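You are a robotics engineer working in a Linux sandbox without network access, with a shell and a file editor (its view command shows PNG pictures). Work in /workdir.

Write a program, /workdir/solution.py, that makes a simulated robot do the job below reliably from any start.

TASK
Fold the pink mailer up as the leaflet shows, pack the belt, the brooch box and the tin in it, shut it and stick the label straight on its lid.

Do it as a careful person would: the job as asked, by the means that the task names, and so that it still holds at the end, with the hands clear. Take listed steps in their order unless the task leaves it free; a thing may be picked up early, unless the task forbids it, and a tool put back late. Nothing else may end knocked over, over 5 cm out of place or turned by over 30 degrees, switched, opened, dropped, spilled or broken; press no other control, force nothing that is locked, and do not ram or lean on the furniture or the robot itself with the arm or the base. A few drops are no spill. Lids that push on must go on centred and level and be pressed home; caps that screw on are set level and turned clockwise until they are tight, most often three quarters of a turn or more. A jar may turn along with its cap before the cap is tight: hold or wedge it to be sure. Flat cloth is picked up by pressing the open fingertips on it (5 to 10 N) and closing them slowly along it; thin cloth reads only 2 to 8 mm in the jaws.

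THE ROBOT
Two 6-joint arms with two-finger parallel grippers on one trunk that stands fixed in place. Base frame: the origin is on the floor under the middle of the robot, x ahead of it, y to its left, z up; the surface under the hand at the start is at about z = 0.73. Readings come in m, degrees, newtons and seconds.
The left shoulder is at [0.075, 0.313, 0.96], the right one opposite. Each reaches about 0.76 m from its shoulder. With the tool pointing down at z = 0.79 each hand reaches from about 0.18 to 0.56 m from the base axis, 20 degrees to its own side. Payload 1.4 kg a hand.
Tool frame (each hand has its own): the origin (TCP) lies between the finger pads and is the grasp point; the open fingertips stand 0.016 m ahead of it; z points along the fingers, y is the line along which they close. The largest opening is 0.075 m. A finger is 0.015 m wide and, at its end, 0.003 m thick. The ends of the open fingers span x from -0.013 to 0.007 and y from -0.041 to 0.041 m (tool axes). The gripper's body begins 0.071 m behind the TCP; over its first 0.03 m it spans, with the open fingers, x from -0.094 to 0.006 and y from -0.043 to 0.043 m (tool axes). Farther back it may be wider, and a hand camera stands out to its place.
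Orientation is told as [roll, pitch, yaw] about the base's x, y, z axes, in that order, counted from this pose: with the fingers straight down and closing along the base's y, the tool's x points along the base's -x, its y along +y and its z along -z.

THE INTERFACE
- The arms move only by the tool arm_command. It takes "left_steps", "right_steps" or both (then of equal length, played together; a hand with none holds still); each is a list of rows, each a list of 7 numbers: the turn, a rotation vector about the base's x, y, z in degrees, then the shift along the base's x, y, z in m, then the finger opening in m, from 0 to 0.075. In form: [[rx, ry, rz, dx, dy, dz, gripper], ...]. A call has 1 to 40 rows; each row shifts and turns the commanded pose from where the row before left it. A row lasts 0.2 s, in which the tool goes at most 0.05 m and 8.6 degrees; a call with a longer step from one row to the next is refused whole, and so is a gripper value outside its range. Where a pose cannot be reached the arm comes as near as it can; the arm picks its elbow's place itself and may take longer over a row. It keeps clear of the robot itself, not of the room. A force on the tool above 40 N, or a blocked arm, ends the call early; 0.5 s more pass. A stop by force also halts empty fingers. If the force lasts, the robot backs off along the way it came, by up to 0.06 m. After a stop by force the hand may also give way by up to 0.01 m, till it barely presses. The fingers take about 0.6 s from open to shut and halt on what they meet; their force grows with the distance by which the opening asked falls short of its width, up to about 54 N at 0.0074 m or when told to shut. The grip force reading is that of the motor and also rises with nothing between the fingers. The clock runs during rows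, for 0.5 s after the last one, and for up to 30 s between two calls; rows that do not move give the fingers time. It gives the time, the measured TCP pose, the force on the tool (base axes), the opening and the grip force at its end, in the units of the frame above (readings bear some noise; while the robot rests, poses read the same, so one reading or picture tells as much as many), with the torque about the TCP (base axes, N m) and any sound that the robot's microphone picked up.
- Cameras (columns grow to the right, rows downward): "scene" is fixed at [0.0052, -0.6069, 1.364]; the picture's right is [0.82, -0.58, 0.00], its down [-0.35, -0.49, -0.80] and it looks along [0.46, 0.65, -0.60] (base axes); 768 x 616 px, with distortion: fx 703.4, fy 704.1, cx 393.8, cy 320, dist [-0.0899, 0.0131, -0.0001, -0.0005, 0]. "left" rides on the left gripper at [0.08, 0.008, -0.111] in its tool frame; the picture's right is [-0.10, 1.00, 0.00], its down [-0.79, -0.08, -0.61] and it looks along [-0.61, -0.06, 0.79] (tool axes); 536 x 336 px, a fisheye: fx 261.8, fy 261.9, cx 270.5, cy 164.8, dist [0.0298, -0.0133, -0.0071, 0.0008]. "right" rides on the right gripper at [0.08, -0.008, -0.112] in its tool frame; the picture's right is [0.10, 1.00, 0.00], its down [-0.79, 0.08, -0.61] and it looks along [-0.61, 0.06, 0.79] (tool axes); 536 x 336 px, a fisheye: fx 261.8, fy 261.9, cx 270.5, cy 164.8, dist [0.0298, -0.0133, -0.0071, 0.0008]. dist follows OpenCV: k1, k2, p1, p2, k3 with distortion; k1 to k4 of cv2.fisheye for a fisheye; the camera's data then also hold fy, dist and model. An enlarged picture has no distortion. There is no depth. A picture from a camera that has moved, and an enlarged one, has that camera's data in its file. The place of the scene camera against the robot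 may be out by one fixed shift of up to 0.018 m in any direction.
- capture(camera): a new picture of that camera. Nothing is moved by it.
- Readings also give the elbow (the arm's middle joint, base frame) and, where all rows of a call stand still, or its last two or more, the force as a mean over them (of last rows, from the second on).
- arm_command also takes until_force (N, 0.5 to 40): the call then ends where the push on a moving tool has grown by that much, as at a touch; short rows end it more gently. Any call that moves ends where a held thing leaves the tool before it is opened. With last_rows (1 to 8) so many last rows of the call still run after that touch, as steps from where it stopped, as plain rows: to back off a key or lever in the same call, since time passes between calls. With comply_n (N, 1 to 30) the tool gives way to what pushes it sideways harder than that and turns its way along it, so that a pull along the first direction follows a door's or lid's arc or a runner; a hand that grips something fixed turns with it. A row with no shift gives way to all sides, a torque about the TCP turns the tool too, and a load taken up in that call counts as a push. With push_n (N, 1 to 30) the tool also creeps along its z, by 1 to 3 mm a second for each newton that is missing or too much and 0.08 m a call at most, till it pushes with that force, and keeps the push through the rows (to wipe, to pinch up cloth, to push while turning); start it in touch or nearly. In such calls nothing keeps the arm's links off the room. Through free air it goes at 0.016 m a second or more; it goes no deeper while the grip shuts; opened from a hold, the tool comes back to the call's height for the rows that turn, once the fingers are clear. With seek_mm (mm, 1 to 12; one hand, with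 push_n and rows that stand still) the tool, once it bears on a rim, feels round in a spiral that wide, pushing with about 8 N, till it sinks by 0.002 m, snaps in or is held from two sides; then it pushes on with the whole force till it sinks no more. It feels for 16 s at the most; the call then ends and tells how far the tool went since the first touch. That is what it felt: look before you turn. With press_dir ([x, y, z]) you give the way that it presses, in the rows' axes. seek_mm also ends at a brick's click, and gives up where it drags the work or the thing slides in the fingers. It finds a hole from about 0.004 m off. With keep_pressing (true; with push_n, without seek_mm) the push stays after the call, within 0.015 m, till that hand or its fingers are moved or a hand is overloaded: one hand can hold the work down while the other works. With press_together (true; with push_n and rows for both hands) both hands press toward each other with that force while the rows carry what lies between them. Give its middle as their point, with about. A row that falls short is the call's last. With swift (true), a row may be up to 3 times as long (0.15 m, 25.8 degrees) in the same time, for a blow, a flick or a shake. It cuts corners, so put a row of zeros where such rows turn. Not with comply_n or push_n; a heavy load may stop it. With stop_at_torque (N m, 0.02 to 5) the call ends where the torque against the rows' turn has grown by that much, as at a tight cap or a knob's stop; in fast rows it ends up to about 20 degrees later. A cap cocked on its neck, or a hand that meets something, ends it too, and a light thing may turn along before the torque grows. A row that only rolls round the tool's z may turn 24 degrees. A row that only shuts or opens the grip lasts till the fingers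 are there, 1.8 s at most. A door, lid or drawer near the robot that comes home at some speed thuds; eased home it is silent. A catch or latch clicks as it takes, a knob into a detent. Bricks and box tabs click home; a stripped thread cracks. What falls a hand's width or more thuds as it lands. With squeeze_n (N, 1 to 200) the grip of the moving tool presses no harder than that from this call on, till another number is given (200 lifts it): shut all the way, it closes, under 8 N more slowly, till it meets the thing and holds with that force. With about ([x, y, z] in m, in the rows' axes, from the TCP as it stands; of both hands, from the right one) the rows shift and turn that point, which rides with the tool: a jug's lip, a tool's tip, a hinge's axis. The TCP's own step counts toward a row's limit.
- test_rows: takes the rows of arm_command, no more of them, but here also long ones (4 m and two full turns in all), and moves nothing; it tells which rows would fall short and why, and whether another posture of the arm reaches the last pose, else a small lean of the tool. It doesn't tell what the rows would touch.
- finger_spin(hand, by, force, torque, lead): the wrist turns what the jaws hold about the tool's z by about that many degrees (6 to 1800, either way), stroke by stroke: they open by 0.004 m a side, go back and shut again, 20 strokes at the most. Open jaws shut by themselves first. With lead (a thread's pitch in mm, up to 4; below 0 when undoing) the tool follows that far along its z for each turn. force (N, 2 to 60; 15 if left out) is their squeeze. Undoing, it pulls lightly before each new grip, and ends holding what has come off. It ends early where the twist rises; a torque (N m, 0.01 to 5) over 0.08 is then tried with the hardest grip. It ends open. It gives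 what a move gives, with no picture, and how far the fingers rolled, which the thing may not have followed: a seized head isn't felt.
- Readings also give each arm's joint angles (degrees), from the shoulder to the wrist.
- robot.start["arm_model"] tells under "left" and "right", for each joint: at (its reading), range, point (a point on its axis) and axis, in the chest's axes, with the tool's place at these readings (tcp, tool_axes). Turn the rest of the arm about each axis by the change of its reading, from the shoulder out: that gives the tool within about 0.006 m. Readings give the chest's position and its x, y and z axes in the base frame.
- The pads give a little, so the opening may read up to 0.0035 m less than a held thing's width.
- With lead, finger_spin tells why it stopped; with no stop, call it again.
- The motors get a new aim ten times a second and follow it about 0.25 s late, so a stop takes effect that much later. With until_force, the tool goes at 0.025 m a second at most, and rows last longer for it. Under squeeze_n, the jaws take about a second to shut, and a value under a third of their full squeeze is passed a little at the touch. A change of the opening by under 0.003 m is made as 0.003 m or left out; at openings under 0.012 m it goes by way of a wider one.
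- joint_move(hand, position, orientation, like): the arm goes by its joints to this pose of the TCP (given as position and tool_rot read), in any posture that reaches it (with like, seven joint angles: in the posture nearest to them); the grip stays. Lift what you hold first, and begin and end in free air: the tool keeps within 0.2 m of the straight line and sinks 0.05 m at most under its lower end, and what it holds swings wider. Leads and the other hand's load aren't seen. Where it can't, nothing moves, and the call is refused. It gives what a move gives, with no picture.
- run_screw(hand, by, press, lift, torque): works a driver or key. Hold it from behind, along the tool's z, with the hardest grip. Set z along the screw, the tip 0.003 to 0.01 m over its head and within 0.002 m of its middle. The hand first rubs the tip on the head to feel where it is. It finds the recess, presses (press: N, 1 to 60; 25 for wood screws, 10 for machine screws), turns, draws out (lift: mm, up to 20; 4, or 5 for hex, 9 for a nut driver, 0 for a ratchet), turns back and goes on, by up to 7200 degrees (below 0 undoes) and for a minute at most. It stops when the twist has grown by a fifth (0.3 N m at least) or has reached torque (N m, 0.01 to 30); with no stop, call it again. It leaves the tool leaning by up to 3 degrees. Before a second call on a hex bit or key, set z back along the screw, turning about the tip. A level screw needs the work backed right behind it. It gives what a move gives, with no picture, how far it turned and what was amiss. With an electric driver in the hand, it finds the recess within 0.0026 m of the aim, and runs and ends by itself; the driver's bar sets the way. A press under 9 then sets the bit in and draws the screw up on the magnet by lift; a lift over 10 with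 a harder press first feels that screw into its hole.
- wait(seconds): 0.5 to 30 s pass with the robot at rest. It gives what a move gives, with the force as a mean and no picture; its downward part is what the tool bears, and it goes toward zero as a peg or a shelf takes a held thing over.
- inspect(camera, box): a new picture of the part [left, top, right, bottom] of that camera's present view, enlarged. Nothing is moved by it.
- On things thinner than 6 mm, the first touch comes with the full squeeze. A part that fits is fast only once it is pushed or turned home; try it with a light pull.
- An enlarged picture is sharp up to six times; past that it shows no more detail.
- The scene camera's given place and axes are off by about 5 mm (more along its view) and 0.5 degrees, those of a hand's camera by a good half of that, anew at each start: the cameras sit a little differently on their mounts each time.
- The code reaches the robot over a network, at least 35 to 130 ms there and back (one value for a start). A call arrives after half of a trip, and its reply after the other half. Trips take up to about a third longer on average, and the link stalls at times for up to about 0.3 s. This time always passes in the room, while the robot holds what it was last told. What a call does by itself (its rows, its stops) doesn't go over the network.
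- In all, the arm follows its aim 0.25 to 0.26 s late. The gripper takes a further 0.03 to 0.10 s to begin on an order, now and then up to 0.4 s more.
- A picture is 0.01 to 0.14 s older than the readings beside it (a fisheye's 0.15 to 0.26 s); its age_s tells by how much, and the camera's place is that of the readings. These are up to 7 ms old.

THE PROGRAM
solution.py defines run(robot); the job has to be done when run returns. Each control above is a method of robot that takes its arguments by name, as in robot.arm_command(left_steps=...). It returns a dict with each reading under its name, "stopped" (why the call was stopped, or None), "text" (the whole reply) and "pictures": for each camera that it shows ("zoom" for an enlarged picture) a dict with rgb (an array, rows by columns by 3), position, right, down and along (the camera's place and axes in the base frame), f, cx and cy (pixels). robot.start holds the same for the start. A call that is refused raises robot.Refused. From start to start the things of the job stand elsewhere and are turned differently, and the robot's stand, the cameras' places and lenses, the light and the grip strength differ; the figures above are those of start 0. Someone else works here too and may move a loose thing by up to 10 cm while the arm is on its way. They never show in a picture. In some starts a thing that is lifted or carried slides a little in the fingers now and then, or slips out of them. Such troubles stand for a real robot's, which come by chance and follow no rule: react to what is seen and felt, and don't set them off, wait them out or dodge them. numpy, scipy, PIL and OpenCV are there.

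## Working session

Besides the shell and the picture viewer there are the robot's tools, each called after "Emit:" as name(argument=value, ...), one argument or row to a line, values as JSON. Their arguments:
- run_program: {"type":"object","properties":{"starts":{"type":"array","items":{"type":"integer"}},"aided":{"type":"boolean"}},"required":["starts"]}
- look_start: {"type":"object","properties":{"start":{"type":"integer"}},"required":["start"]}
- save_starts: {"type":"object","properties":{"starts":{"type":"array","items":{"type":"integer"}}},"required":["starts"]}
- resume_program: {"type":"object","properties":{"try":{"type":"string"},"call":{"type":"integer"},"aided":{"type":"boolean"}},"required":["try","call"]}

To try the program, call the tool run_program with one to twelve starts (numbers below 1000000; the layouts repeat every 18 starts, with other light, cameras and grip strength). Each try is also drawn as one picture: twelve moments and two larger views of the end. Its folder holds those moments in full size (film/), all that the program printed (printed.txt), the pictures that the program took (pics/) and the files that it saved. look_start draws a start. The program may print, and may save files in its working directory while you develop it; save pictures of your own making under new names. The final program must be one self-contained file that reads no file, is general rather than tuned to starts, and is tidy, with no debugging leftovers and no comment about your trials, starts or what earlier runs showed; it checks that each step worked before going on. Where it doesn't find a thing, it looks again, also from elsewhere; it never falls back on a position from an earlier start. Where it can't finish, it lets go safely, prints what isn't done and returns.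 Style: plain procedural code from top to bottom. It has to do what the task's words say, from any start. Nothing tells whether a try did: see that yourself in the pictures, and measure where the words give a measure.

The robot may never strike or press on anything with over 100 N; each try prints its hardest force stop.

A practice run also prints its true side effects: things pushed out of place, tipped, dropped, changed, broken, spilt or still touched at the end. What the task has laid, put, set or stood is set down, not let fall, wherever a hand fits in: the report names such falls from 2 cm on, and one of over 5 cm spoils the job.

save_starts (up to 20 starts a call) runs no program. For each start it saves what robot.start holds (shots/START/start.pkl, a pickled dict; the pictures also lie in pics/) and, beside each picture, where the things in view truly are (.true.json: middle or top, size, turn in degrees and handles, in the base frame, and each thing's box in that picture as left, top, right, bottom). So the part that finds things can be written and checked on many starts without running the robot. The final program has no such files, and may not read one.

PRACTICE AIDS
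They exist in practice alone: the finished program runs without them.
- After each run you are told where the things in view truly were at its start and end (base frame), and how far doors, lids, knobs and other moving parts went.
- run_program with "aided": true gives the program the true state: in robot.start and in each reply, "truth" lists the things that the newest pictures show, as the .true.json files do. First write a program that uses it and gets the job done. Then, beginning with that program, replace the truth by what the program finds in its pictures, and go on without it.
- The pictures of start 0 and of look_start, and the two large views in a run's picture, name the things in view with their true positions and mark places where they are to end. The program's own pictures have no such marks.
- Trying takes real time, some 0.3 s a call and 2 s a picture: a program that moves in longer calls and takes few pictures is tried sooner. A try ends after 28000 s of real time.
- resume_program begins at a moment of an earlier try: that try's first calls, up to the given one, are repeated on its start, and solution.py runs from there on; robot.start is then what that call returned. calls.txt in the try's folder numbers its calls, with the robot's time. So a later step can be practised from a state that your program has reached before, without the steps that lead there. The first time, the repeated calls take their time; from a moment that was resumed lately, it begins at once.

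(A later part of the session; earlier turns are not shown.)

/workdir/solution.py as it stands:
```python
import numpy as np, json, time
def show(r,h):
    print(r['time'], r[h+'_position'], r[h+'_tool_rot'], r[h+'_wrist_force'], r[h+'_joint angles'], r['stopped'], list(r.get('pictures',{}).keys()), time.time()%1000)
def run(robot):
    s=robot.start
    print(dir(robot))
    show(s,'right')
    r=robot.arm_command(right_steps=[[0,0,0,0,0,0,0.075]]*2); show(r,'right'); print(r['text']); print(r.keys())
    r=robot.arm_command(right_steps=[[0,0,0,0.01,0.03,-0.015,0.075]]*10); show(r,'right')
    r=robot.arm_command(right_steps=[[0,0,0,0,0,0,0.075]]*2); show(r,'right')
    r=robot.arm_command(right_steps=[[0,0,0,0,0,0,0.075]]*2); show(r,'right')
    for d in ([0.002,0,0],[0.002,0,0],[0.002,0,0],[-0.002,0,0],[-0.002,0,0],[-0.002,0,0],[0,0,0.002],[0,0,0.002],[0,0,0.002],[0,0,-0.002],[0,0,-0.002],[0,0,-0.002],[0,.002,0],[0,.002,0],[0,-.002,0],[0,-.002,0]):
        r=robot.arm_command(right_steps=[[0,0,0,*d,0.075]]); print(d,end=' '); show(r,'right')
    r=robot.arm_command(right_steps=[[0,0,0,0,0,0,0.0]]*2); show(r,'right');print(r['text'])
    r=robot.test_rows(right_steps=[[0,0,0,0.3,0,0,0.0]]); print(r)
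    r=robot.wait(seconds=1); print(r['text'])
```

Emit:
run_program(
  starts=[16],
)

```text
start 16: the program ran to its end; ended at 21 s after 23 calls; force stops 0; side effects: none; picture: runs/003_start16/film.png
truly, at the start (base frame, m): pink mailer middle [0.414, -0.095, 0.731], turned -99.0 degrees; belt middle [0.361, 0.319, 0.744], turned -96.0 degrees; pink mailer inside top [0.418, -0.096, 0.733], turned -99.0 degrees; brooch box middle [0.44, 0.311, 0.744], turned -92.0 degrees; tin middle [0.52, 0.304, 0.744], turned -96.0 degrees; label middle [0.493, -0.339, 0.805], turned -94.0 degrees; pink mailer right inner wall middle [0.384, -0.279, 0.731], turned to 0.0 degrees (shut 90.0, open 0.0); order tray middle [0.44, 0.311, 0.736], turned -96.0 degrees; pink mailer right wall top middle [0.389, -0.246, 0.731], turned to 0.0 degrees (shut 90.0, open 0.0); label feeder middle [0.538, -0.342, 0.767], turned -94.0 degrees; pink mailer right front ear middle [0.314, -0.189, 0.731], turned to -0.0 degrees (shut 90.0, open 0.0); pink mailer right outer wall middle [0.395, -0.213, 0.731], turned to -0.0 degrees (shut 90.0, open 0.0); pink mailer right back ear middle [0.478, -0.216, 0.731], turned to 0.0 degrees (shut 90.0, open 0.0)
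truly, at the end (base frame, m): pink mailer middle [0.414, -0.095, 0.731], turned -99.0 degrees; belt middle [0.361, 0.319, 0.744], turned -96.0 degrees; pink mailer inside top [0.418, -0.096, 0.733], turned -99.0 degrees; brooch box middle [0.44, 0.311, 0.744], turned -92.0 degrees; tin middle [0.52, 0.304, 0.744], turned -96.0 degrees; label middle [0.493, -0.339, 0.805], turned -94.0 degrees; pink mailer right outer wall middle [0.395, -0.213, 0.731], turned to -0.0 degrees (shut 90.0, open 0.0); pink mailer front wall middle [0.33, -0.082, 0.731], turned to 0.0 degrees (shut 90.0, open 0.0); pink mailer right front ear middle [0.314, -0.189, 0.731], turned to -0.0 degrees (shut 90.0, open 0.0); pink mailer right wall top middle [0.389, -0.246, 0.731], turned to 0.0 degrees (shut 90.0, open 0.0); pink mailer back wall middle [0.497, -0.109, 0.731], turned to -0.0 degrees (shut 90.0, open 0.0); pink mailer right back ear middle [0.478, -0.216, 0.731], turned to 0.0 degrees (shut 90.0, open 0.0); pink mailer right inner wall middle [0.384, -0.279, 0.731], turned to 0.0 degrees (shut 90.0, open 0.0); pink mailer left front ear middle [0.349, 0.025, 0.731], turned to -0.0 degrees (shut 90.0, open 0.0); pink mailer left outer wall middle [0.432, 0.022, 0.731], turned to -0.0 degrees (shut 90.0, open 0.0); pink mailer left back ear middle [0.513, -0.001, 0.731], turned to 0.0 degrees (shut 90.0, open 0.0)
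truly, parts that move: pink mailer right inner wall turns from 90 (shut) to 0 (open) degrees: 0 at the start, 0 to 0 on the way, 0 at the end; pink mailer right wall top turns from 90 (shut) to 0 (open) degrees: 0 at the start, 0 to 0 on the way, 0 at the end; pink mailer right front ear turns from 90 (shut) to 0 (open) degrees: -0 at the start, -0 to -0 on the way, -0 at the end; pink mailer right outer wall turns from 90 (shut) to 0 (open) degrees: -0 at the start, -0 to -0 on the way, -0 at the end; pink mailer right back ear turns from 90 (shut) to 0 (open) degrees: 0 at the start, 0 to 0 on the way, 0 at the end; pink mailer front wall turns from 90 (shut) to 0 (open) degrees: 0 at the start, 0 to 0 on the way, 0 at the end; pink mailer back wall turns from 90 (shut) to 0 (open) degrees: -0 at the start, -0 to -0 on the way, -0 at the end; pink mailer left front ear turns from 90 (shut) to 0 (open) degrees: -0 at the start, -0 to -0 on the way, -0 at the end
2, 0.0, 90.9, 58.2, 90.2, 24.4] None [] 11.786601543426514
[0, -0.002, 0] 17.0 [0.3767, -0.139, 0.8664] [-0.3, 0.2, -0.2] [-0.5, 0.0, -0.5] [24.1, 31.2, 0.0, 90.9, 58.2, 90.2, 24.3] None [] 12.26346755027771
[0, -0.002, 0] 17.8 [0.3771, -0.1397, 0.8664] [-0.3, 0.1, -0.2] [3.4, 1.4, 0.3] [24.0, 31.1, 0.0, 91.0, 58.1, 90.2, 24.3] None [] 12.555676698684692
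19.1 [0.3769, -0.1408, 0.865] [-0.7, 0.0, -0.2] [-0.3, -0.6, -0.3] [24.0, 31.2, 0.0, 91.2, 57.9, 90.6, 24.2] None [] 13.024930000305176
time: 19.1
left_position: [0.2453, 0.4843, 0.9961]
left_tool_rot: [1.2, 0.0, 0.0]
left_wrist_force: [-0.1, 0.3, -0.2]
left_mean force: [-0.07, -0.23, 0.09]
left_wrist_torque: [0.01, 0.0, 0.0]
left_finger_gap: 0.075
left_grasp_force: 0.2
left_joint angles: [-38.3, 4.2, 0.0, 96.6, 78.5, 91.0, -38.3]
left_elbow: [0.0911, 0.3239, 1.223]
right_position: [0.3769, -0.1408, 0.865]
right_tool_rot: [-0.7, 0.0, -0.2]
right_wrist_force: [-0.3, -0.6, -0.3]
right_mean force: [-0.31, -0.01, -0.16]
right_wrist_torque: [0.0, -0.03, 0.0]
right_finger_gap: 0.0
right_grasp_force: 43.1
right_joint angles: [24.0, 31.2, 0.0, 91.2, 57.9, 90.6, 24.2]
right_elbow: [0.203, -0.2358, 1.186]
right joints allow a turn about the tool's z of: [90.0, -150.0]
chest position: [0.0001, 0.0001, 0.9599]
chest axes: [[1.0, 0.0, 0.0], [0.0, 1.0, 0.0], [0.0, 0.0, 1.0]]
{'stopped': None, 'text': 'right hand would fall short: row 1 (row 1: joint 4 at its end (1 is at the shoulder); short by 0.175 m and 0.0 degrees; no clear posture reaches the last pose from here)', 'right hand would fall short': 'row 1 (row 1: joint 4 at its end (1 is at the shoulder); short by 0.175 m and 0.0 degrees; no clear posture reaches the last pose from here)', 'pictures': {}}
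time: 20.7
left_position: [0.2453, 0.4843, 0.9961]
left_tool_rot: [1.2, 0.0, 0.0]
left_wrist_force: [-0.4, 0.1, 0.2]
left_mean force: [-0.25, 0.01, -0.09]
left_wrist_torque: [0.03, 0.02, 0.0]
left_finger_gap: 0.075
left_grasp_force: 0.1
left_joint angles: [-38.3, 4.2, 0.0, 96.6, 78.5, 91.0, -38.3]
left_elbow: [0.0911, 0.3239, 1.223]
right_position: [0.3769, -0.1409, 0.865]
right_tool_rot: [-0.7, 0.0, -0.2]
right_wrist_force: [-0.3, 0.4, -0.9]
right_mean force: [-0.33, 0.14, -0.21]
right_wrist_torque: [0.01, -0.02, -0.03]
right_finger_gap: 0.0
right_grasp_force: 43.1
right_joint angles: [24.0, 31.2, 0.0, 91.2, 57.9, 90.6, 24.2]
right_elbow: [0.203, -0.2358, 1.186]
chest position: [0.0001, 0.0001, 0.9599]
chest axes: [[1.0, 0.0, 0.0], [0.0, 1.0, 0.0], [0.0, 0.0, 1.0]]
```

```bash
cd /workdir; cat runs/003*/printed.txt; ls runs/003*/pics
```

```text
['Refused', '__class__', '__delattr__', '__dict__', '__dir__', '__doc__', '__eq__', '__firstlineno__', '__format__', '__ge__', '__getattr__', '__getattribute__', '__getstate__', '__gt__', '__hash__', '__init__', '__init_subclass__', '__le__', '__lt__', '__module__', '__ne__', '__new__', '__reduce__', '__reduce_ex__', '__repr__', '__setattr__', '__sizeof__', '__static_attributes__', '__str__', '__subclasshook__', '__weakref__', '_answer', '_n', 'start']
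0.0 [0.2777, -0.442, 1.0158] [-0.8, -0.1, -0.1] [0.8, -0.6, 0.7] [-28.1, 5.6, 0.0, 90.6, 83.3, 90.7, -28.0] None ['scene', 'right', 'left'] 5.437187433242798
1.0 [0.2777, -0.4421, 1.0158] [-0.9, -0.1, -0.1] [0.8, 0.0, 0.4] [-28.1, 5.6, 0.0, 90.6, 83.3, 90.7, -28.0] None [] 5.787924528121948
time: 1.0
left_position: [0.2453, 0.4843, 0.9961]
left_tool_rot: [1.2, 0.0, 0.0]
left_wrist_force: [0.3, 0.0, -0.5]
left_mean force: [-0.11, -0.14, -0.07]
left_wrist_torque: [0.02, -0.01, -0.01]
left_finger_gap: 0.075
left_grasp_force: 0.1
left_joint angles: [-38.3, 4.2, 0.0, 96.6, 78.5, 91.0, -38.3]
left_elbow: [0.0911, 0.3239, 1.223]
right_position: [0.2777, -0.4421, 1.0158]
right_tool_rot: [-0.9, -0.1, -0.1]
right_wrist_force: [0.8, 0.0, 0.4]
right_mean force: [0.1, 0.2, 0.29]
right_wrist_torque: [0.02, -0.04, 0.0]
right_finger_gap: 0.075
right_grasp_force: 0.0
right_joint angles: [-28.1, 5.6, 0.0, 90.6, 83.3, 90.7, -28.0]
right_elbow: [0.0999, -0.322, 1.2229]
right joints allow a turn about the tool's z of: [150.0, -90.0]
chest position: [0.0001, 0.0001, 0.9599]
chest axes: [[1.0, 0.0, 0.0], [0.0, 1.0, 0.0], [0.0, 0.0, 1.0]]
dict_keys(['stopped', 'text', 'time', 'left_position', 'left_tool_rot', 'left_wrist_force', 'left_mean force', 'left_wrist_torque', 'left_finger_gap', 'left_grasp_force', 'left_joint angles', 'left_elbow', 'right_position', 'right_tool_rot', 'right_wrist_force', 'right_mean force', 'right_wrist_torque', 'right_finger_gap', 'right_grasp_force', 'right_joint angles', 'right_elbow', "right joints allow a turn about the tool's z of", 'chest position', 'chest axes', 'pictures'])
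3.5 [0.3755, -0.1412, 0.8668] [-0.2, 0.2, 0.0] [0.3, -1.0, 2.3] [23.9, 30.7, 0.0, 91.5, 58.0, 90.1, 23.9] None [] 6.6966376304626465
4.5 [0.3757, -0.1415, 0.867] [-0.2, 0.1, 0.0] [-0.8, 0.1, -0.3] [23.8, 30.7, 0.0, 91.5, 58.0, 90.2, 23.9] None [] 7.041100025177002
5.5 [0.3758, -0.1415, 0.867] [-0.2, 0.1, 0.0] [-2.1, -1.3, 0.5] [23.8, 30.7, 0.0, 91.5, 58.0, 90.2, 23.9] None [] 7.366976261138916
[0.002, 0, 0] 6.2 [0.3785, -0.1413, 0.8669] [-0.2, 0.0, -0.1] [-2.3, -1.4, -0.7] [23.7, 31.1, 0.0, 90.8, 58.1, 90.2, 23.8] None [] 7.910426378250122
[0.002, 0, 0] 7.0 [0.3798, -0.141, 0.8668] [-0.2, -0.1, -0.2] [-1.4, -1.1, -0.2] [23.7, 31.3, 0.0, 90.5, 58.2, 90.2, 23.8] None [] 8.181246519088745
[0.002, 0, 0] 7.8 [0.3823, -0.141, 0.8666] [-0.2, -0.1, -0.2] [-2.0, 0.1, -0.4] [23.5, 31.8, 0.0, 89.8, 58.4, 90.2, 23.7] None [] 8.470058917999268
[-0.002, 0, 0] 8.5 [0.3822, -0.1403, 0.8668] [-0.1, -0.2, -0.1] [0.5, 0.4, 0.8] [23.6, 31.8, 0.0, 89.8, 58.3, 90.2, 23.7] None [] 8.740220785140991
[-0.002, 0, 0] 9.4 [0.3786, -0.1404, 0.865] [-0.3, 0.3, 0.0] [5.7, 1.5, -0.2] [23.8, 31.7, 0.0, 90.6, 58.1, 90.2, 23.8] None [] 9.053762197494507
[-0.002, 0, 0] 10.1 [0.3779, -0.141, 0.8647] [-0.4, 0.4, 0.0] [1.3, 0.1, -0.1] [23.8, 31.5, 0.0, 90.8, 58.2, 90.2, 23.8] None [] 9.323815822601318
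[0, 0, 0.002] 10.9 [0.3781, -0.1422, 0.8655] [-0.4, 0.3, -0.2] [4.4, 2.8, -0.4] [23.6, 31.4, 0.0, 90.8, 58.3, 90.2, 23.8] None [] 9.595879077911377
[0, 0, 0.002] 11.7 [0.3773, -0.1419, 0.867] [-0.4, 0.3, -0.1] [1.1, 0.3, 0.2] [23.7, 31.2, 0.0, 90.8, 58.5, 90.2, 23.8] None [] 10.105225563049316
[0, 0, 0.002] 12.4 [0.3758, -0.1415, 0.8677] [-0.5, 0.6, -0.1] [1.9, 0.0, -1.0] [23.8, 31.1, 0.0, 90.7, 58.9, 90.2, 23.9] None [] 10.388729095458984
[0, 0, -0.002] 13.2 [0.3762, -0.1415, 0.8676] [-0.4, 0.5, -0.1] [2.3, 0.9, -0.2] [23.8, 31.1, 0.0, 90.7, 58.8, 90.2, 23.9] None [] 10.662259340286255
[0, 0, -0.002] 14.0 [0.3765, -0.1413, 0.8669] [-0.4, 0.3, -0.1] [0.1, -0.2, -0.3] [23.8, 31.2, 0.0, 90.9, 58.4, 90.2, 23.9] None [] 10.954893827438354
[0, 0, -0.002] 14.8 [0.3774, -0.1406, 0.8662] [-0.3, 0.2, -0.1] [0.8, -0.7, 0.9] [23.9, 31.2, 0.0, 90.9, 58.2, 90.2, 23.9] None [] 11.22337818145752
[0, 0.002, 0] 15.5 [0.3767, -0.139, 0.8665] [-0.3, 0.2, 0.0] [0.1, 0.1, -0.5] [24.1, 31.2, 0.0, 90.9, 58.2, 90.2, 24.1] None [] 11.508995294570923
[0, 0.002, 0] 16.3 [0.376, -0.1378, 0.8664] [-0.3, 0.2, 0.0] [-0.8, -0.1, -1.5] [24.3, 31.2, 0.0, 90.9, 58.2, 90.2, 24.4] None [] 11.786601543426514
[0, -0.002, 0] 17.0 [0.3767, -0.139, 0.8664] [-0.3, 0.2, -0.2] [-0.5, 0.0, -0.5] [24.1, 31.2, 0.0, 90.9, 58.2, 90.2, 24.3] None [] 12.26346755027771
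[0, -0.002, 0] 17.8 [0.3771, -0.1397, 0.8664] [-0.3, 0.1, -0.2] [3.4, 1.4, 0.3] [24.0, 31.1, 0.0, 91.0, 58.1, 90.2, 24.3] None [] 12.555676698684692
19.1 [0.3769, -0.1408, 0.865] [-0.7, 0.0, -0.2] [-0.3, -0.6, -0.3] [24.0, 31.2, 0.0, 91.2, 57.9, 90.6, 24.2] None [] 13.024930000305176
time: 19.1
left_position: [0.2453, 0.4843, 0.9961]
left_tool_rot: [1.2, 0.0, 0.0]
left_wrist_force: [-0.1, 0.3, -0.2]
left_mean force: [-0.07, -0.23, 0.09]
left_wrist_torque: [0.01, 0.0, 0.0]
left_finger_gap: 0.075
left_grasp_force: 0.2
left_joint angles: [-38.3, 4.2, 0.0, 96.6, 78.5, 91.0, -38.3]
left_elbow: [0.0911, 0.3239, 1.223]
right_position: [0.3769, -0.1408, 0.865]
right_tool_rot: [-0.7, 0.0, -0.2]
right_wrist_force: [-0.3, -0.6, -0.3]
right_mean force: [-0.31, -0.01, -0.16]
right_wrist_torque: [0.0, -0.03, 0.0]
right_finger_gap: 0.0
right_grasp_force: 43.1
right_joint angles: [24.0, 31.2, 0.0, 91.2, 57.9, 90.6, 24.2]
right_elbow: [0.203, -0.2358, 1.186]
right joints allow a turn about the tool's z of: [90.0, -150.0]
chest position: [0.0001, 0.0001, 0.9599]
chest axes: [[1.0, 0.0, 0.0], [0.0, 1.0, 0.0], [0.0, 0.0, 1.0]]
{'stopped': None, 'text': 'right hand would fall short: row 1 (row 1: joint 4 at its end (1 is at the shoulder); short by 0.175 m and 0.0 degrees; no clear posture reaches the last pose from here)', 'right hand would fall short': 'row 1 (row 1: joint 4 at its end (1 is at the shoulder); short by 0.175 m and 0.0 degrees; no clear posture reaches the last pose from here)', 'pictures': {}}
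time: 20.7
left_position: [0.2453, 0.4843, 0.9961]
left_tool_rot: [1.2, 0.0, 0.0]
left_wrist_force: [-0.4, 0.1, 0.2]
left_mean force: [-0.25, 0.01, -0.09]
left_wrist_torque: [0.03, 0.02, 0.0]
left_finger_gap: 0.075
left_grasp_force: 0.1
left_joint angles: [-38.3, 4.2, 0.0, 96.6, 78.5, 91.0, -38.3]
left_elbow: [0.0911, 0.3239, 1.223]
right_position: [0.3769, -0.1409, 0.865]
right_tool_rot: [-0.7, 0.0, -0.2]
right_wrist_force: [-0.3, 0.4, -0.9]
right_mean force: [-0.33, 0.14, -0.21]
right_wrist_torque: [0.01, -0.02, -0.03]
right_finger_gap: 0.0
right_grasp_force: 43.1
right_joint angles: [24.0, 31.2, 0.0, 91.2, 57.9, 90.6, 24.2]
right_elbow: [0.203, -0.2358, 1.186]
chest position: [0.0001, 0.0001, 0.9599]
chest axes: [[1.0, 0.0, 0.0], [0.0, 1.0, 0.0], [0.0, 0.0, 1.0]]
000_left.json
000_left.png
000_right.json
000_right.png
000_scene.json
000_scene.png
```

```bash
cd /workdir
cat > tmp/rect.py <<'E'
import cv2,numpy as np,json
p='runs/002_start16/pics/006_zoom'
im=cv2.imread(p+'.png'); c=json.load(open(p+'.json'))
C=np.array(c['position']);R=np.array([c['right'],c['down'],c['along']])
def rect(o,yaw,S=3000):
    a=np.radians(yaw); X=np.array([np.cos(a),np.sin(a),0]); Y=np.array([-np.sin(a),np.cos(a),0])
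    xs=np.arange(-0.235,0.235,1/S); ys=np.arange(0.29,-0.13,-1/S)
    gx,gy=np.meshgrid(xs,ys)
    P=o+gx[...,None]*X+gy[...,None]*Y
    q=(P-C)@R.T
    u=c['f']*q[...,0]/q[...,2]+c['cx']; v=c['f']*q[...,1]/q[...,2]+c['cy']
    return cv2.remap(im,u.astype('f4'),v.astype('f4'),cv2.INTER_CUBIC),xs,ys
r,xs,ys=rect(np.array([0.414,-0.095,0.733]),-99)
# slots
g=cv2.cvtColor(r,cv2.COLOR_BGR2LAB)[...,1]
m=(g<140).astype('u1')
n,l,st,ce=cv2.connectedComponentsWithStats(m)
sl=[(xs[int(ce[i][0])],ys[int(ce[i][1])],st[i,2]/3,st[i,3]/3) for i in range(n) if 300<st[i,4]<2000]
print(sl)
sl=np.array([s[:2] for s in sl if s[3]>15]); m0=sl.mean(0)
L=sl[sl[:,0]<m0[0]].mean(0);Rr=sl[sl[:,0]>m0[0]].mean(0)
da=np.degrees(np.arctan2(*(Rr-L)[::-1])); print(m0,da)
a=np.radians(-99); o=np.array([0.414,-0.095,0.733])+m0[0]*np.array([np.cos(a),np.sin(a),0])+m0[1]*np.array([-np.sin(a),np.cos(a),0])
r,xs,ys=rect(o,-99+da)
cv2.imwrite('tmp/rect_clean.png',r)
g=cv2.cvtColor(r,cv2.COLOR_BGR2LAB)[...,1]
m=(g>141).astype('u1')
cs,_=cv2.findContours(m,cv2.RETR_LIST,cv2.CHAIN_APPROX_NONE)
for k in cs:
    if len(k)>80:
        ap=cv2.approxPolyDP(k,2.0,True)[:,0]
        print([(round(xs[x]*1000,1).item(),round(ys[y]*1000,1).item()) for x,y in ap])
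for x in np.arange(-0.22,0.23,0.02):
    i=int((x+0.235)*3000); cv2.line(r,(i,0),(i,15),(0,255,255),1); cv2.putText(r,f'{x*1000:.0f}',(i-12,30),0,0.4,(0,255,255),1)
for y in np.arange(-0.12,0.29,0.02):
    i=int((0.29-y)*3000); cv2.line(r,(0,i),(15,i),(0,255,255),1); cv2.putText(r,f'{y*1000:.0f}',(18,i+4),0,0.4,(0,255,255),1)
cv2.imwrite('tmp/a.png',r)
E
python3 tmp/rect.py
```

```text
[(np.float64(0.09099999999999125), np.float64(0.04099999999998594), np.float64(4.666666666666667), np.float64(22.333333333333332)), (np.float64(-0.07200000000000437), np.float64(0.04033333333331923), np.float64(5.0), np.float64(22.333333333333332)), (np.float64(0.0913333333333246), np.float64(-0.015666666666683926), np.float64(4.666666666666667), np.float64(22.666666666666668)), (np.float64(-0.07200000000000437), np.float64(-0.01633333333335063), np.float64(4.666666666666667), np.float64(22.666666666666668))]
[0.00958333 0.01233333] 0.23409789862566502
[(81.3, -16.7), (83.3, -17.0), (84.7, -20.0), (84.7, -36.7), (84.0, -39.3), (82.7, -40.3), (80.0, -40.0), (79.0, -38.7), (79.0, -18.3)]
[(-82.3, -16.7), (-80.3, -16.7), (-78.7, -19.7), (-78.7, -36.7), (-80.0, -40.0), (-83.0, -40.0), (-84.3, -38.0), (-84.3, -18.3)]
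[(80.7, 39.7), (83.0, 39.7), (84.7, 37.7), (84.3, 17.7), (83.0, 16.3), (80.7, 16.3), (79.0, 18.7), (79.0, 37.0)]
[(-82.3, 39.7), (-78.7, 38.3), (-78.7, 19.7), (-80.3, 16.3), (-82.3, 16.3), (-84.3, 18.3), (-84.0, 38.7)]
[(-58.3, 271.3), (-66.0, 265.7), (-70.3, 259.0), (-71.7, 251.7), (-71.7, 220.3), (-73.0, 219.0), (-77.0, 218.0), (-78.0, 211.7), (-124.7, 195.0), (-128.0, 192.7), (-128.0, 161.3), (-125.7, 156.7), (-111.0, 136.7), (-101.7, 127.7), (-92.7, 121.7), (-85.3, 118.7), (-79.3, 118.0), (-77.7, 116.0), (-78.7, 115.0), (-83.7, 115.0), (-86.0, 112.0), (-110.3, 110.0), (-133.0, 97.0), (-134.0, 95.7), (-134.0, 61.7), (-131.7, 58.3), (-129.3, 57.0), (-87.0, 57.3), (-85.3, 55.0), (-87.7, 53.7), (-94.3, 55.0), (-115.0, 55.7), (-148.7, 54.7), (-150.7, 50.3), (-213.0, 47.7), (-214.0, 46.3), (-213.7, 40.0), (-216.3, 36.3), (-216.3, 19.7), (-214.0, 17.0), (-213.7, -11.3), (-214.0, -17.0), (-216.3, -19.7), (-215.7, -31.3), (-216.7, -36.3), (-214.0, -39.3), (-213.7, -47.3), (-203.0, -48.7), (-151.3, -50.7), (-148.7, -55.0), (-105.3, -55.7), (-94.7, -55.3), (-89.3, -54.0), (-86.7, -54.7), (-85.3, -56.3), (-86.3, -57.7), (-127.3, -57.0), (-131.3, -58.3), (-134.0, -61.3), (-134.0, -96.3), (-109.3, -110.7), (-86.7, -112.3), (-84.7, -114.3), (-75.0, -114.7), (-11.7, -114.3), (-9.3, -108.7), (-5.0, -104.7), (-1.0, -103.7), (6.0, -105.3), (9.3, -108.7), (11.0, -113.7), (13.3, -114.7), (84.7, -114.3), (86.7, -112.3), (109.0, -111.0), (134.3, -96.7), (134.3, -61.7), (131.0, -58.0), (126.7, -57.0), (98.7, -57.0), (88.0, -58.0), (85.7, -57.0), (86.3, -55.0), (89.7, -54.0), (97.7, -56.0), (149.0, -55.3), (150.0, -52.0), (152.7, -51.0), (214.3, -48.0), (214.7, -40.0), (217.3, -36.3), (217.3, -20.3), (215.0, -17.7), (214.7, 9.3), (215.0, 17.3), (217.3, 20.0), (216.7, 24.3), (217.7, 35.7), (215.0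, 39.0), (214.3, 47.7), (153.0, 50.3), (150.0, 51.7), (149.7, 54.3), (145.7, 55.0), (95.7, 55.3), (90.3, 53.7), (86.7, 54.0), (85.7, 55.0), (86.7, 57.3), (128.7, 57.0), (131.7, 58.0), (134.7, 61.7), (134.0, 97.0), (109.7, 110.7), (87.0, 112.0), (84.7, 114.7), (78.0, 115.7), (79.0, 118.0), (85.3, 118.7), (97.3, 124.3), (110.7, 136.0), (123.0, 152.0), (129.0, 162.0), (129.0, 192.7), (127.3, 194.7), (78.3, 212.3), (77.7, 218.3), (73.3, 219.3), (72.3, 220.7), (72.7, 250.7), (71.0, 259.7), (67.0, 266.0), (60.0, 271.3), (51.0, 273.3), (-51.7, 273.0)]
```

View /workdir/tmp/a.png

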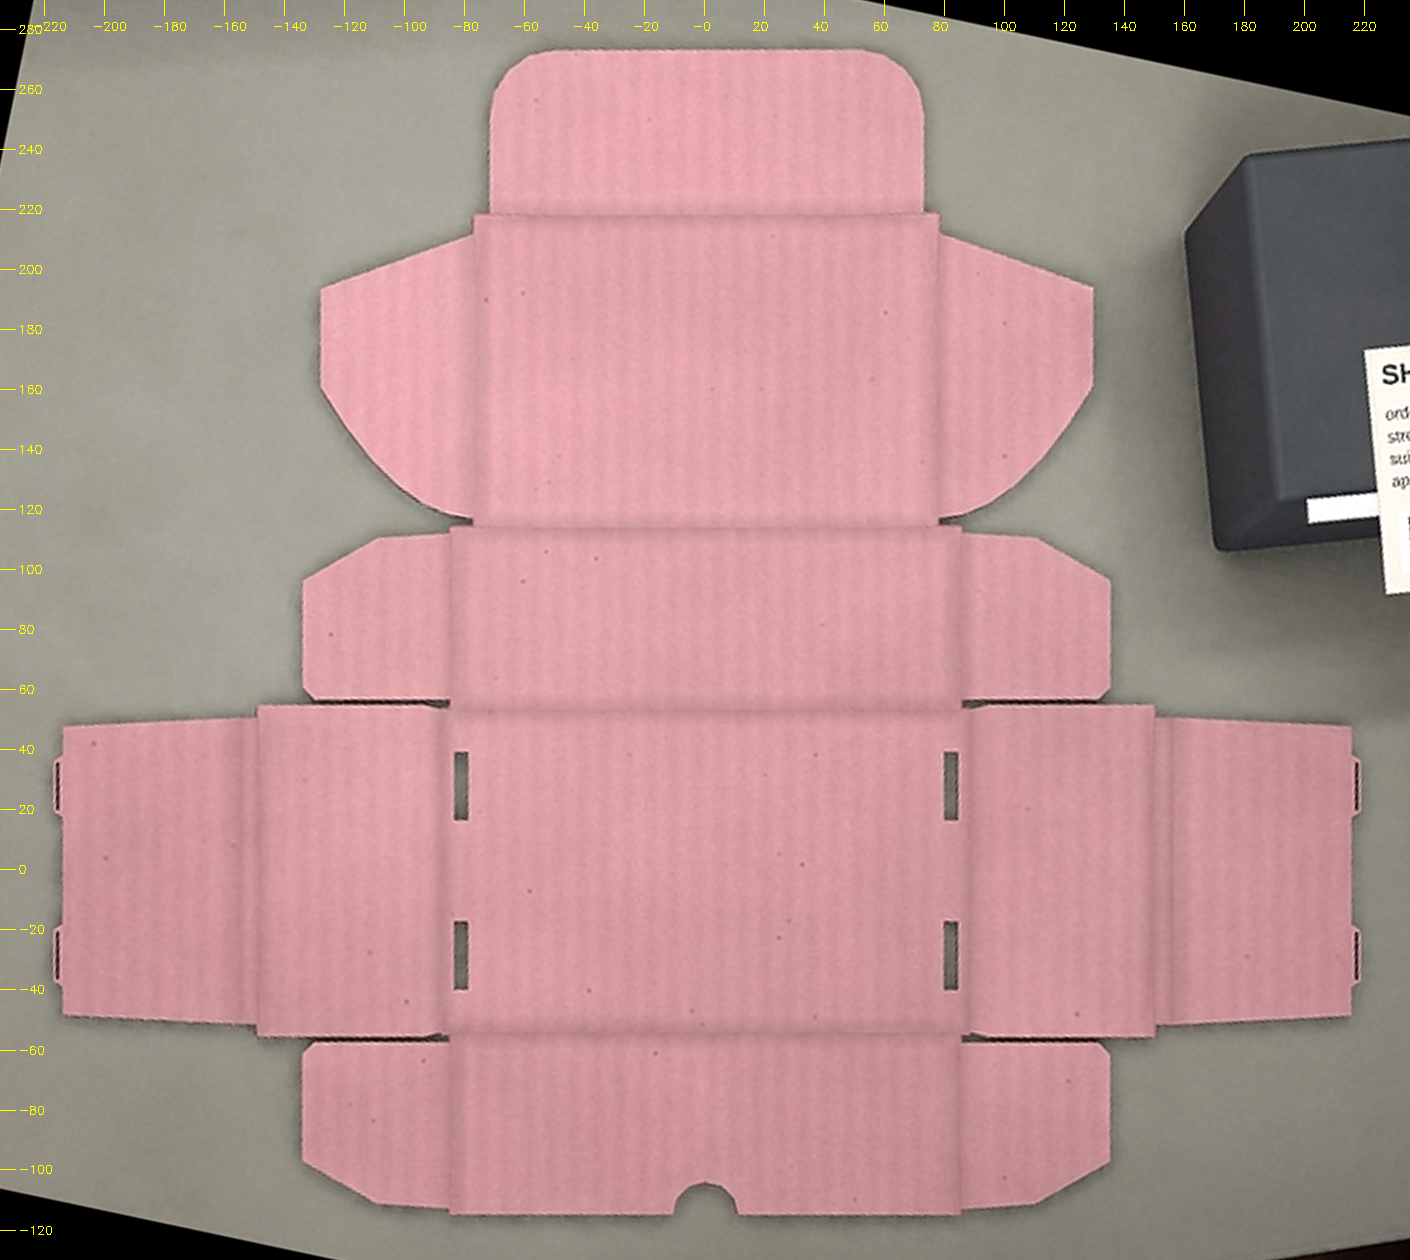

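```bash
cd /workdir
cat > lib0.py <<'E'
import json, time, pickle
import numpy as np, cv2
from scipy.spatial.transform import Rotation as Rot
DOWN=np.diag([-1.,1.,-1.])
S={}
LOG=open('log.txt','w')
def log(*a):
    print(*a,file=LOG); LOG.flush()
def rot(axis,deg): 
    axis=np.asarray(axis,float); return Rot.from_rotvec(axis/np.linalg.norm(axis)*np.radians(deg)).as_matrix()
def rpy2R(a): return Rot.from_euler('xyz',a,degrees=True).as_matrix()@DOWN
def meas(h,r=None):
    r=r or S['r']; return np.array(r[h+'_position']),rpy2R(r[h+'_tool_rot'])
def init(robot):
    S['robot']=robot; S['r']=robot.start; S['n']=0
    for h in ('left','right'):
        p,R=meas(h); S[h]=[p,R,robot.start[h+'_finger_gap'] if robot.start[h+'_finger_gap']<0.074 else 0.075]
def rows_for(h,way,step,ang):
    p,R,g=S[h]; n=[]
    for w in way:
        n.append(max(1,int(np.ceil(max(np.linalg.norm(w[0]-p)/step,np.degrees(Rot.from_matrix(w[1]@R.T).magnitude())/ang)-1e-6))))
        p,R=w[0],w[1]
    return n
def go(left=None,right=None,step=0.02,ang=6,hold=0,**kw):
    ways={h:w for h,w in (('left',left),('right',right)) if w}
    n=np.max([rows_for(h,w,step,ang) for h,w in ways.items()],axis=0)
    rows={}
    for h,way in ways.items():
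        p,R,g=S[h]; rr=[]
        for w,k in zip(way,n):
            rv=np.degrees(Rot.from_matrix(w[1]@R.T).as_rotvec())
            g1=w[2] if len(w)>2 else g
            for i in range(k): rr.append([*(rv/k),*((w[0]-p)/k),g+(g1-g)*(i+1)/k])
            p,R,g=np.array(w[0],float),w[1],g1
        rr+=[[0]*6+[g]]*hold
        rows[h]=[[float(x) for x in q[:6]]+[float(np.clip(q[6],0,0.075))] for q in rr]; S[h]=[p,R,g]
    N=len(next(iter(rows.values())))
    for i in range(0,N,40):
        r=S['robot'].arm_command(**{h+'_steps':v[i:i+40] for h,v in rows.items()},**kw)
        S['r']=r; S['n']+=1
        if r['stopped']:
            log('STOP',r['stopped'])
            for h in ways: S[h][0],S[h][1]=meas(h)
            break
    return r
def project(c,P):
    q=(np.asarray(P,float)-c['position'])@np.array([c['right'],c['down'],c['along']]).T
    x,y=q[...,0]/q[...,2],q[...,1]/q[...,2]
    m=c.get('model')
    if m=='fisheye':
        rr=np.hypot(q[...,0],q[...,1])+1e-12; t=np.arctan2(rr,q[...,2]); k=c['dist']
        td=t*(1+k[0]*t**2+k[1]*t**4+k[2]*t**6+k[3]*t**8); x,y=q[...,0]/rr*td,q[...,1]/rr*td
    elif m:
        k=c['dist']; r2=x*x+y*y; d=1+k[0]*r2+k[1]*r2*r2+k[4]*r2**3
        x,y=x*d+2*k[2]*x*y+k[3]*(r2+2*x*x),y*d+k[2]*(r2+2*y*y)+2*k[3]*x*y
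    return np.stack([c['f']*x+c['cx'],c.get('fy',c['f'])*y+c['cy']],-1)
def zoom(P,half,cam='scene'):
    c=S['robot'].start['pictures']['scene'] if 'scene' not in S else S['scene']
    u,v=project(c,P); d=np.linalg.norm(P-c['position']); a=half*c['f']/d
    b=[int(max(0,u-a*1.25)),int(max(0,v-a)),int(min(767,u+a*1.25)),int(min(615,v+a))]
    S['n']+=1
    return S['robot'].inspect(camera='scene',box=b)
def truth(r=None):
    r=r or S['r']; return {t['name'].replace('pink mailer ',''):t for t in r.get('truth',[])}
def tstr(r=None):
    T=truth(r); s=''
    if 'pink mailer' in T: s+=f"M{T['pink mailer']['centre']} {T['pink mailer']['yaw']} t{T['pink mailer']['tilt']} "
    return s+' '.join(f"{''.join(w[0] for w in k.split())}={t['now']:.0f}" for k,t in sorted(T.items()) if 'now' in t)
E
cat > exp.py <<'E'
def run(robot):
    init(robot)
    P=np.array([0.40,0.05,1.05])
    def ax(z,y):
        z=np.array(z,float);y=np.array(y,float);return np.array([np.cross(y,z),y,z]).T
    out=[]
    for R,g in ((ax([0,1,0],[-1,0,0]),0.075),(ax([0,1,0],[-1,0,0]),0.0),(ax([0,1,0],[0,0,1]),0.0),(ax([0,1,0],[0,0,1]),0.075)):
        if not out: go(right=[(np.array([0.4,-0.1,1.0]),rpy2R([0,0,60]))])
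        r=go(right=[(P,R,g)],hold=3)
        log(meas('right'),r['right_joint angles'])
        z=zoom(P-R[:,2]*0.06,0.11)['pictures']['zoom']
        c=robot.capture(camera='right')['pictures']['right']
        out.append((meas('right'),z,c,r))
    pickle.dump(out,open('out.pkl','wb'))
E
cat lib0.py exp.py > solution.py
```

```text
(no output)
```

Emit:
run_program(
  starts=[16],
)

```text
start 16: the program ran to its end; ended at 17 s after 13 calls; force stops 0; side effects: none; picture: runs/004_start16/film.png
truly, at the start (base frame, m): pink mailer middle [0.414, -0.095, 0.731], turned -99.0 degrees; belt middle [0.361, 0.319, 0.744], turned -96.0 degrees; pink mailer inside top [0.418, -0.096, 0.733], turned -99.0 degrees; brooch box middle [0.44, 0.311, 0.744], turned -92.0 degrees; tin middle [0.52, 0.304, 0.744], turned -96.0 degrees; label middle [0.493, -0.339, 0.805], turned -94.0 degrees; pink mailer right inner wall middle [0.384, -0.279, 0.731], turned to 0.0 degrees (shut 90.0, open 0.0); order tray middle [0.44, 0.311, 0.736], turned -96.0 degrees; pink mailer right wall top middle [0.389, -0.246, 0.731], turned to 0.0 degrees (shut 90.0, open 0.0); label feeder middle [0.538, -0.342, 0.767], turned -94.0 degrees; pink mailer right front ear middle [0.314, -0.189, 0.731], turned to -0.0 degrees (shut 90.0, open 0.0); pink mailer right outer wall middle [0.395, -0.213, 0.731], turned to -0.0 degrees (shut 90.0, open 0.0); pink mailer right back ear middle [0.478, -0.216, 0.731], turned to 0.0 degrees (shut 90.0, open 0.0)
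truly, at the end (base frame, m): pink mailer middle [0.414, -0.095, 0.731], turned -99.0 degrees; belt middle [0.361, 0.319, 0.744], turned -96.0 degrees; pink mailer inside top [0.418, -0.096, 0.733], turned -99.0 degrees; brooch box middle [0.44, 0.311, 0.744], turned -92.0 degrees; tin middle [0.52, 0.304, 0.744], turned -96.0 degrees; label middle [0.493, -0.339, 0.805], turned -94.0 degrees; pink mailer left front ear middle [0.349, 0.025, 0.731], turned to -0.0 degrees (shut 90.0, open 0.0); pink mailer left outer wall middle [0.432, 0.022, 0.731], turned to -0.0 degrees (shut 90.0, open 0.0); pink mailer left wall top middle [0.438, 0.056, 0.731], turned to 0.0 degrees (shut 90.0, open 0.0); pink mailer left inner wall middle [0.443, 0.089, 0.731], turned to 0.0 degrees (shut 90.0, open 0.0); pink mailer front wall middle [0.33, -0.082, 0.731], turned to 0.0 degrees (shut 90.0, open 0.0); pink mailer left back ear middle [0.513, -0.001, 0.731], turned to 0.0 degrees (shut 90.0, open 0.0); order tray middle [0.44, 0.311, 0.736], turned -96.0 degrees; pink mailer back wall middle [0.497, -0.109, 0.731], turned to -0.0 degrees (shut 90.0, open 0.0); pink mailer right front ear middle [0.314, -0.189, 0.731], turned to -0.0 degrees (shut 90.0, open 0.0); pink mailer left lid wing middle [0.595, -0.024, 0.731], turned to 0.0 degrees (shut 90.0, open 0.0)
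truly, parts that move: pink mailer right inner wall turns from 90 (shut) to 0 (open) degrees: 0 at the start, 0 to 0 on the way, 0 at the end; pink mailer right wall top turns from 90 (shut) to 0 (open) degrees: 0 at the start, 0 to 0 on the way, 0 at the end; pink mailer right front ear turns from 90 (shut) to 0 (open) degrees: -0 at the start, -0 to -0 on the way, -0 at the end; pink mailer right outer wall turns from 90 (shut) to 0 (open) degrees: -0 at the start, -0 to -0 on the way, -0 at the end; pink mailer right back ear turns from 90 (shut) to 0 (open) degrees: 0 at the start, 0 to 0 on the way, 0 at the end; pink mailer front wall turns from 90 (shut) to 0 (open) degrees: 0 at the start, 0 to 0 on the way, 0 at the end; pink mailer back wall turns from 90 (shut) to 0 (open) degrees: -0 at the start, -0 to -0 on the way, -0 at the end; pink mailer left front ear turns from 90 (shut) to 0 (open) degrees: -0 at the start, -0 to -0 on the way, -0 at the end
```

```bash
cd /workdir; ls runs/004* runs/004*/pics; cat runs/004*/log.txt; cat > mont.py <<'E'
import sys,cv2,numpy as np,glob
# usage: mont.py cols width files...
cols=int(sys.argv[1]); W=int(sys.argv[2]); fs=sys.argv[3:]
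ims=[cv2.imread(f) for f in fs]
H=max(int(i.shape[0]*W/i.shape[1]) for i in ims)
o=[]
for f,i in zip(fs,ims):
    j=cv2.resize(i,(W,int(i.shape[0]*W/i.shape[1])),interpolation=cv2.INTER_AREA); c=np.zeros((H,W,3),'u1'); c[:j.shape[0]]=j
    cv2.putText(c,f.split('/')[-1][:-4],(4,14),0,0.5,(0,255,255),1); o.append(c)
while len(o)%cols: o.append(o[0]*0)
cv2.imwrite('/workdir/tmp/a.png',np.vstack([np.hstack(o[i:i+cols]) for i in range(0,len(o),cols)]))
E
python3 mont.py 2 768 runs/004*/pics/*zoom.png
```

```text
runs/004_start16:
calls.txt
film
film.png
log.txt
out.pkl
pics
printed.txt
solution.py

runs/004_start16/pics:
000_left.json
000_left.png
000_right.json
000_right.png
000_scene.json
000_scene.png
004_zoom.json
004_zoom.png
005_right.json
005_right.png
007_zoom.json
007_zoom.png
008_right.json
008_right.png
011_zoom.json
011_zoom.png
012_right.json
012_right.png
014_zoom.json
014_zoom.png
015_right.json
015_right.png
(array([0.384 , 0.0051, 1.0538]), array([[-0.13394619, -0.99088891,  0.01405657],
       [ 0.00327357,  0.01374189,  0.99990022],
       [-0.9909832 ,  0.13397884,  0.00140307]])) [23.0, 9.1, 0.0, 124.1, -43.4, 23.8, 7.8]
(array([0.3828, 0.0053, 1.0543]), array([[-0.13025413, -0.99143793,  0.0092031 ],
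       [ 0.00842316,  0.00817531,  0.9999311 ],
       [-0.99144486,  0.13032267,  0.00728617]])) [23.0, 9.2, 0.0, 124.4, -44.6, 23.6, 8.5]
(array([0.3828, 0.0054, 1.0533]), array([[-9.91671162e-01,  1.28795400e-01, -2.24790608e-04],
       [-1.38777878e-17,  1.74532837e-03,  9.99998477e-01],
       [ 1.28795597e-01,  9.91669652e-01, -1.73079181e-03]])) [20.8, 22.2, 0.0, 119.8, -51.8, 20.8, 97.2]
(array([0.3827, 0.0053, 1.0527]), array([[-9.90747840e-01,  1.35714746e-01, -4.73735755e-04],
       [ 1.38777878e-17,  3.49065142e-03,  9.99993908e-01],
       [ 1.35715572e-01,  9.90741804e-01, -3.45835535e-03]])) [20.8, 22.2, 0.0, 119.8, -51.3, 20.8, 97.1]
```

View /workdir/tmp/a.png

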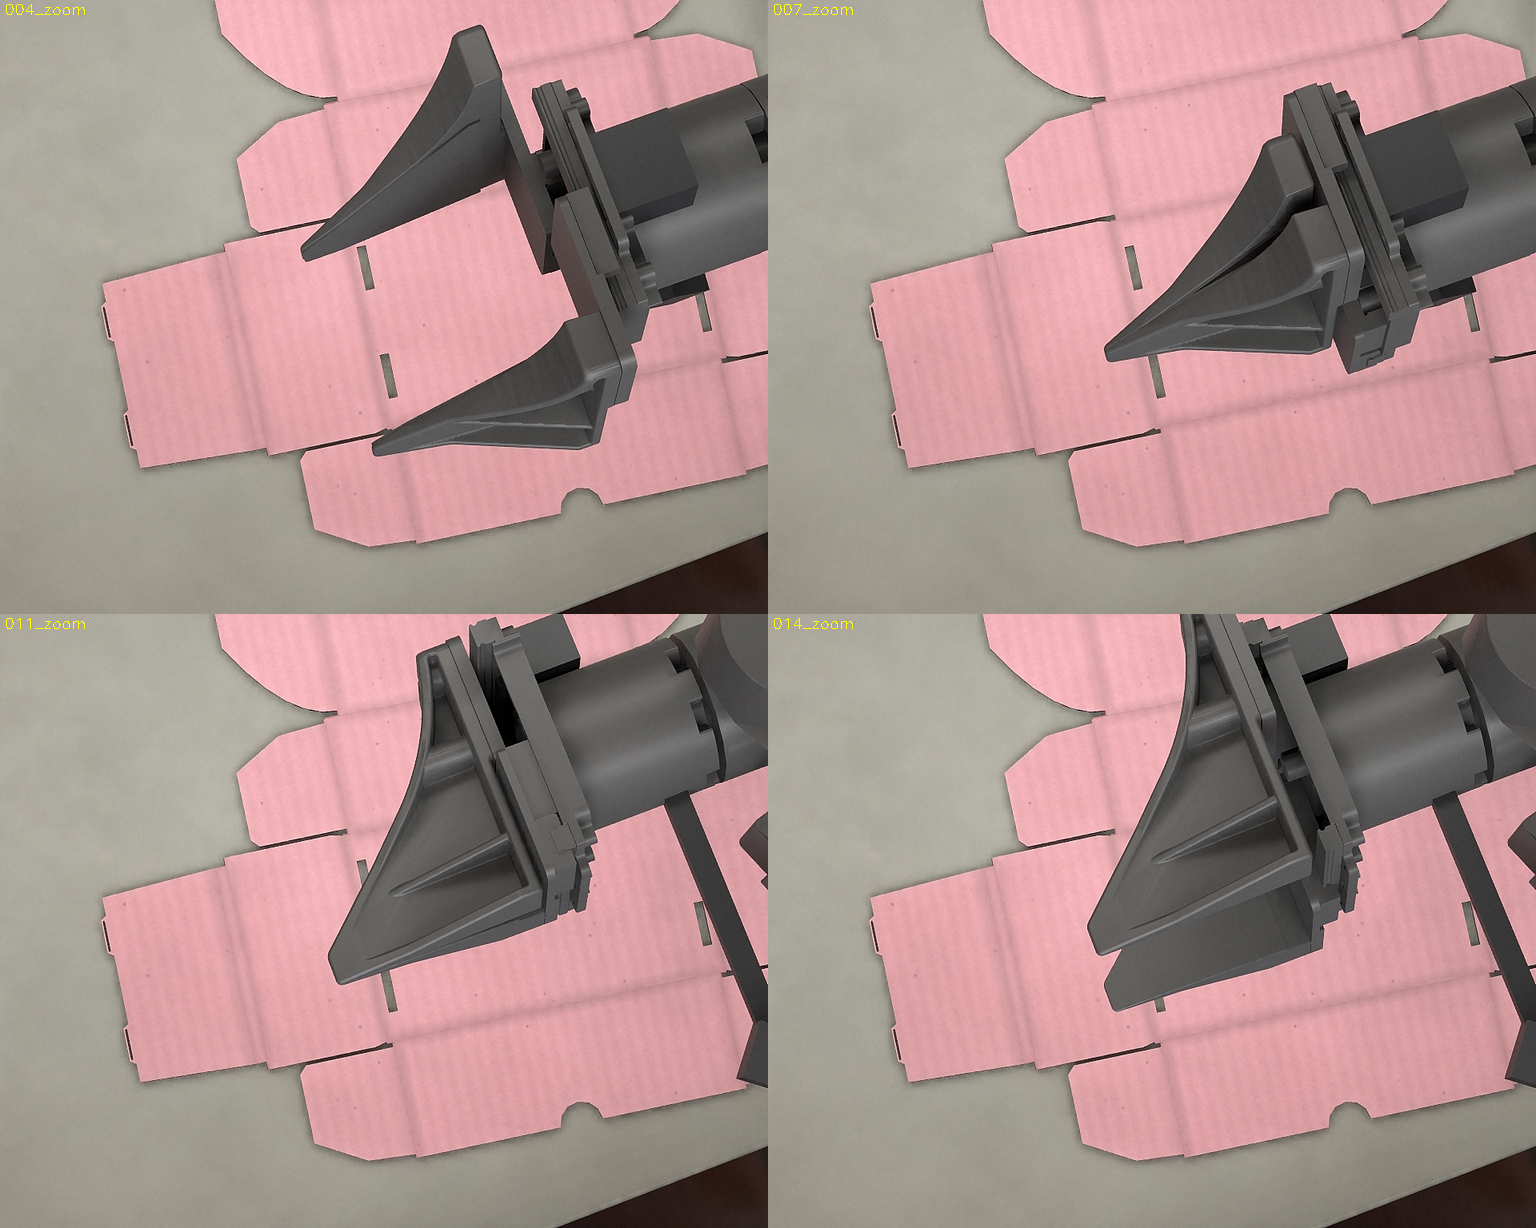

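```bash
cd /workdir; cat > tmp/f.py <<'E'
import os; os.chdir('/workdir/tmp')
exec(open('/workdir/lib0.py').read())
out=pickle.load(open('/workdir/runs/004_start16/out.pkl','rb'))
print(out[0][3]['text'][:300]); print([k for k in out[0][3].keys() if 'left' not in k])
ims=[]
for i,(a,off) in ((2,(0,0)),(1,(1,0.0))):
    (p,R),z,c,r=out[i]
    us=np.arange(-0.11,0.06,1/4000) if a==0 else np.arange(-0.085,0.085,1/4000); zs=np.arange(-0.17,0.04,1/4000)
    gu,gz=np.meshgrid(us,zs)
    P=p+gu[...,None]*R[:,a]+gz[...,None]*R[:,2]
    q=project(z,P).astype('f4')
    im=cv2.remap(z['rgb'][:,:,::-1].copy(),q[...,0],q[...,1],cv2.INTER_CUBIC)
    im=(255*(im/255.)**0.7).astype('u1')
    for u in np.arange(-0.1,0.09,0.02):
        k=int((u-us[0])*4000); cv2.line(im,(k,0),(k,900),(0,200,200),1); cv2.putText(im,f'{u*1000:.0f}',(k,12),0,0.4,(0,255,255),1)
    for u in np.arange(-0.16,0.04,0.02):
        k=int((u-zs[0])*4000); cv2.line(im,(0,k),(900,k),(0,200,200),1); cv2.putText(im,f'{u*1000:.0f}',(0,k),0,0.4,(0,255,255),1)
    ims.append(im[:,:680])
h=np.vstack([out[0][2]['rgb'][:,:,::-1],out[1][2]['rgb'][:,:,::-1],np.zeros((ims[0].shape[0]-672,536,3),'u1')])
cv2.imwrite('/workdir/tmp/a.png',np.hstack(ims+[h]))
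E
python3 tmp/f.py
```

```text
time: 8.3
left_position: [0.2453, 0.4843, 0.9961]
left_tool_rot: [1.2, 0.0, 0.0]
left_wrist_force: [-0.5, -0.3, 0.0]
left_mean force: [0.0, -0.07, 0.13]
left_wrist_torque: [0.0, -0.01, 0.04]
left_finger_gap: 0.075
left_grasp_force: 0.0
left_joint angles: [-38.3, 4.2, 0.0, 96.6, 78.5, 91.0, -38.3]
le
['stopped', 'text', 'time', 'right_position', 'right_tool_rot', 'right_wrist_force', 'right_mean force', 'right_wrist_torque', 'right_finger_gap', 'right_grasp_force', 'right_joint angles', 'right_elbow', "right joints allow a turn about the tool's z of", 'chest position', 'chest axes', 'pictures']
```

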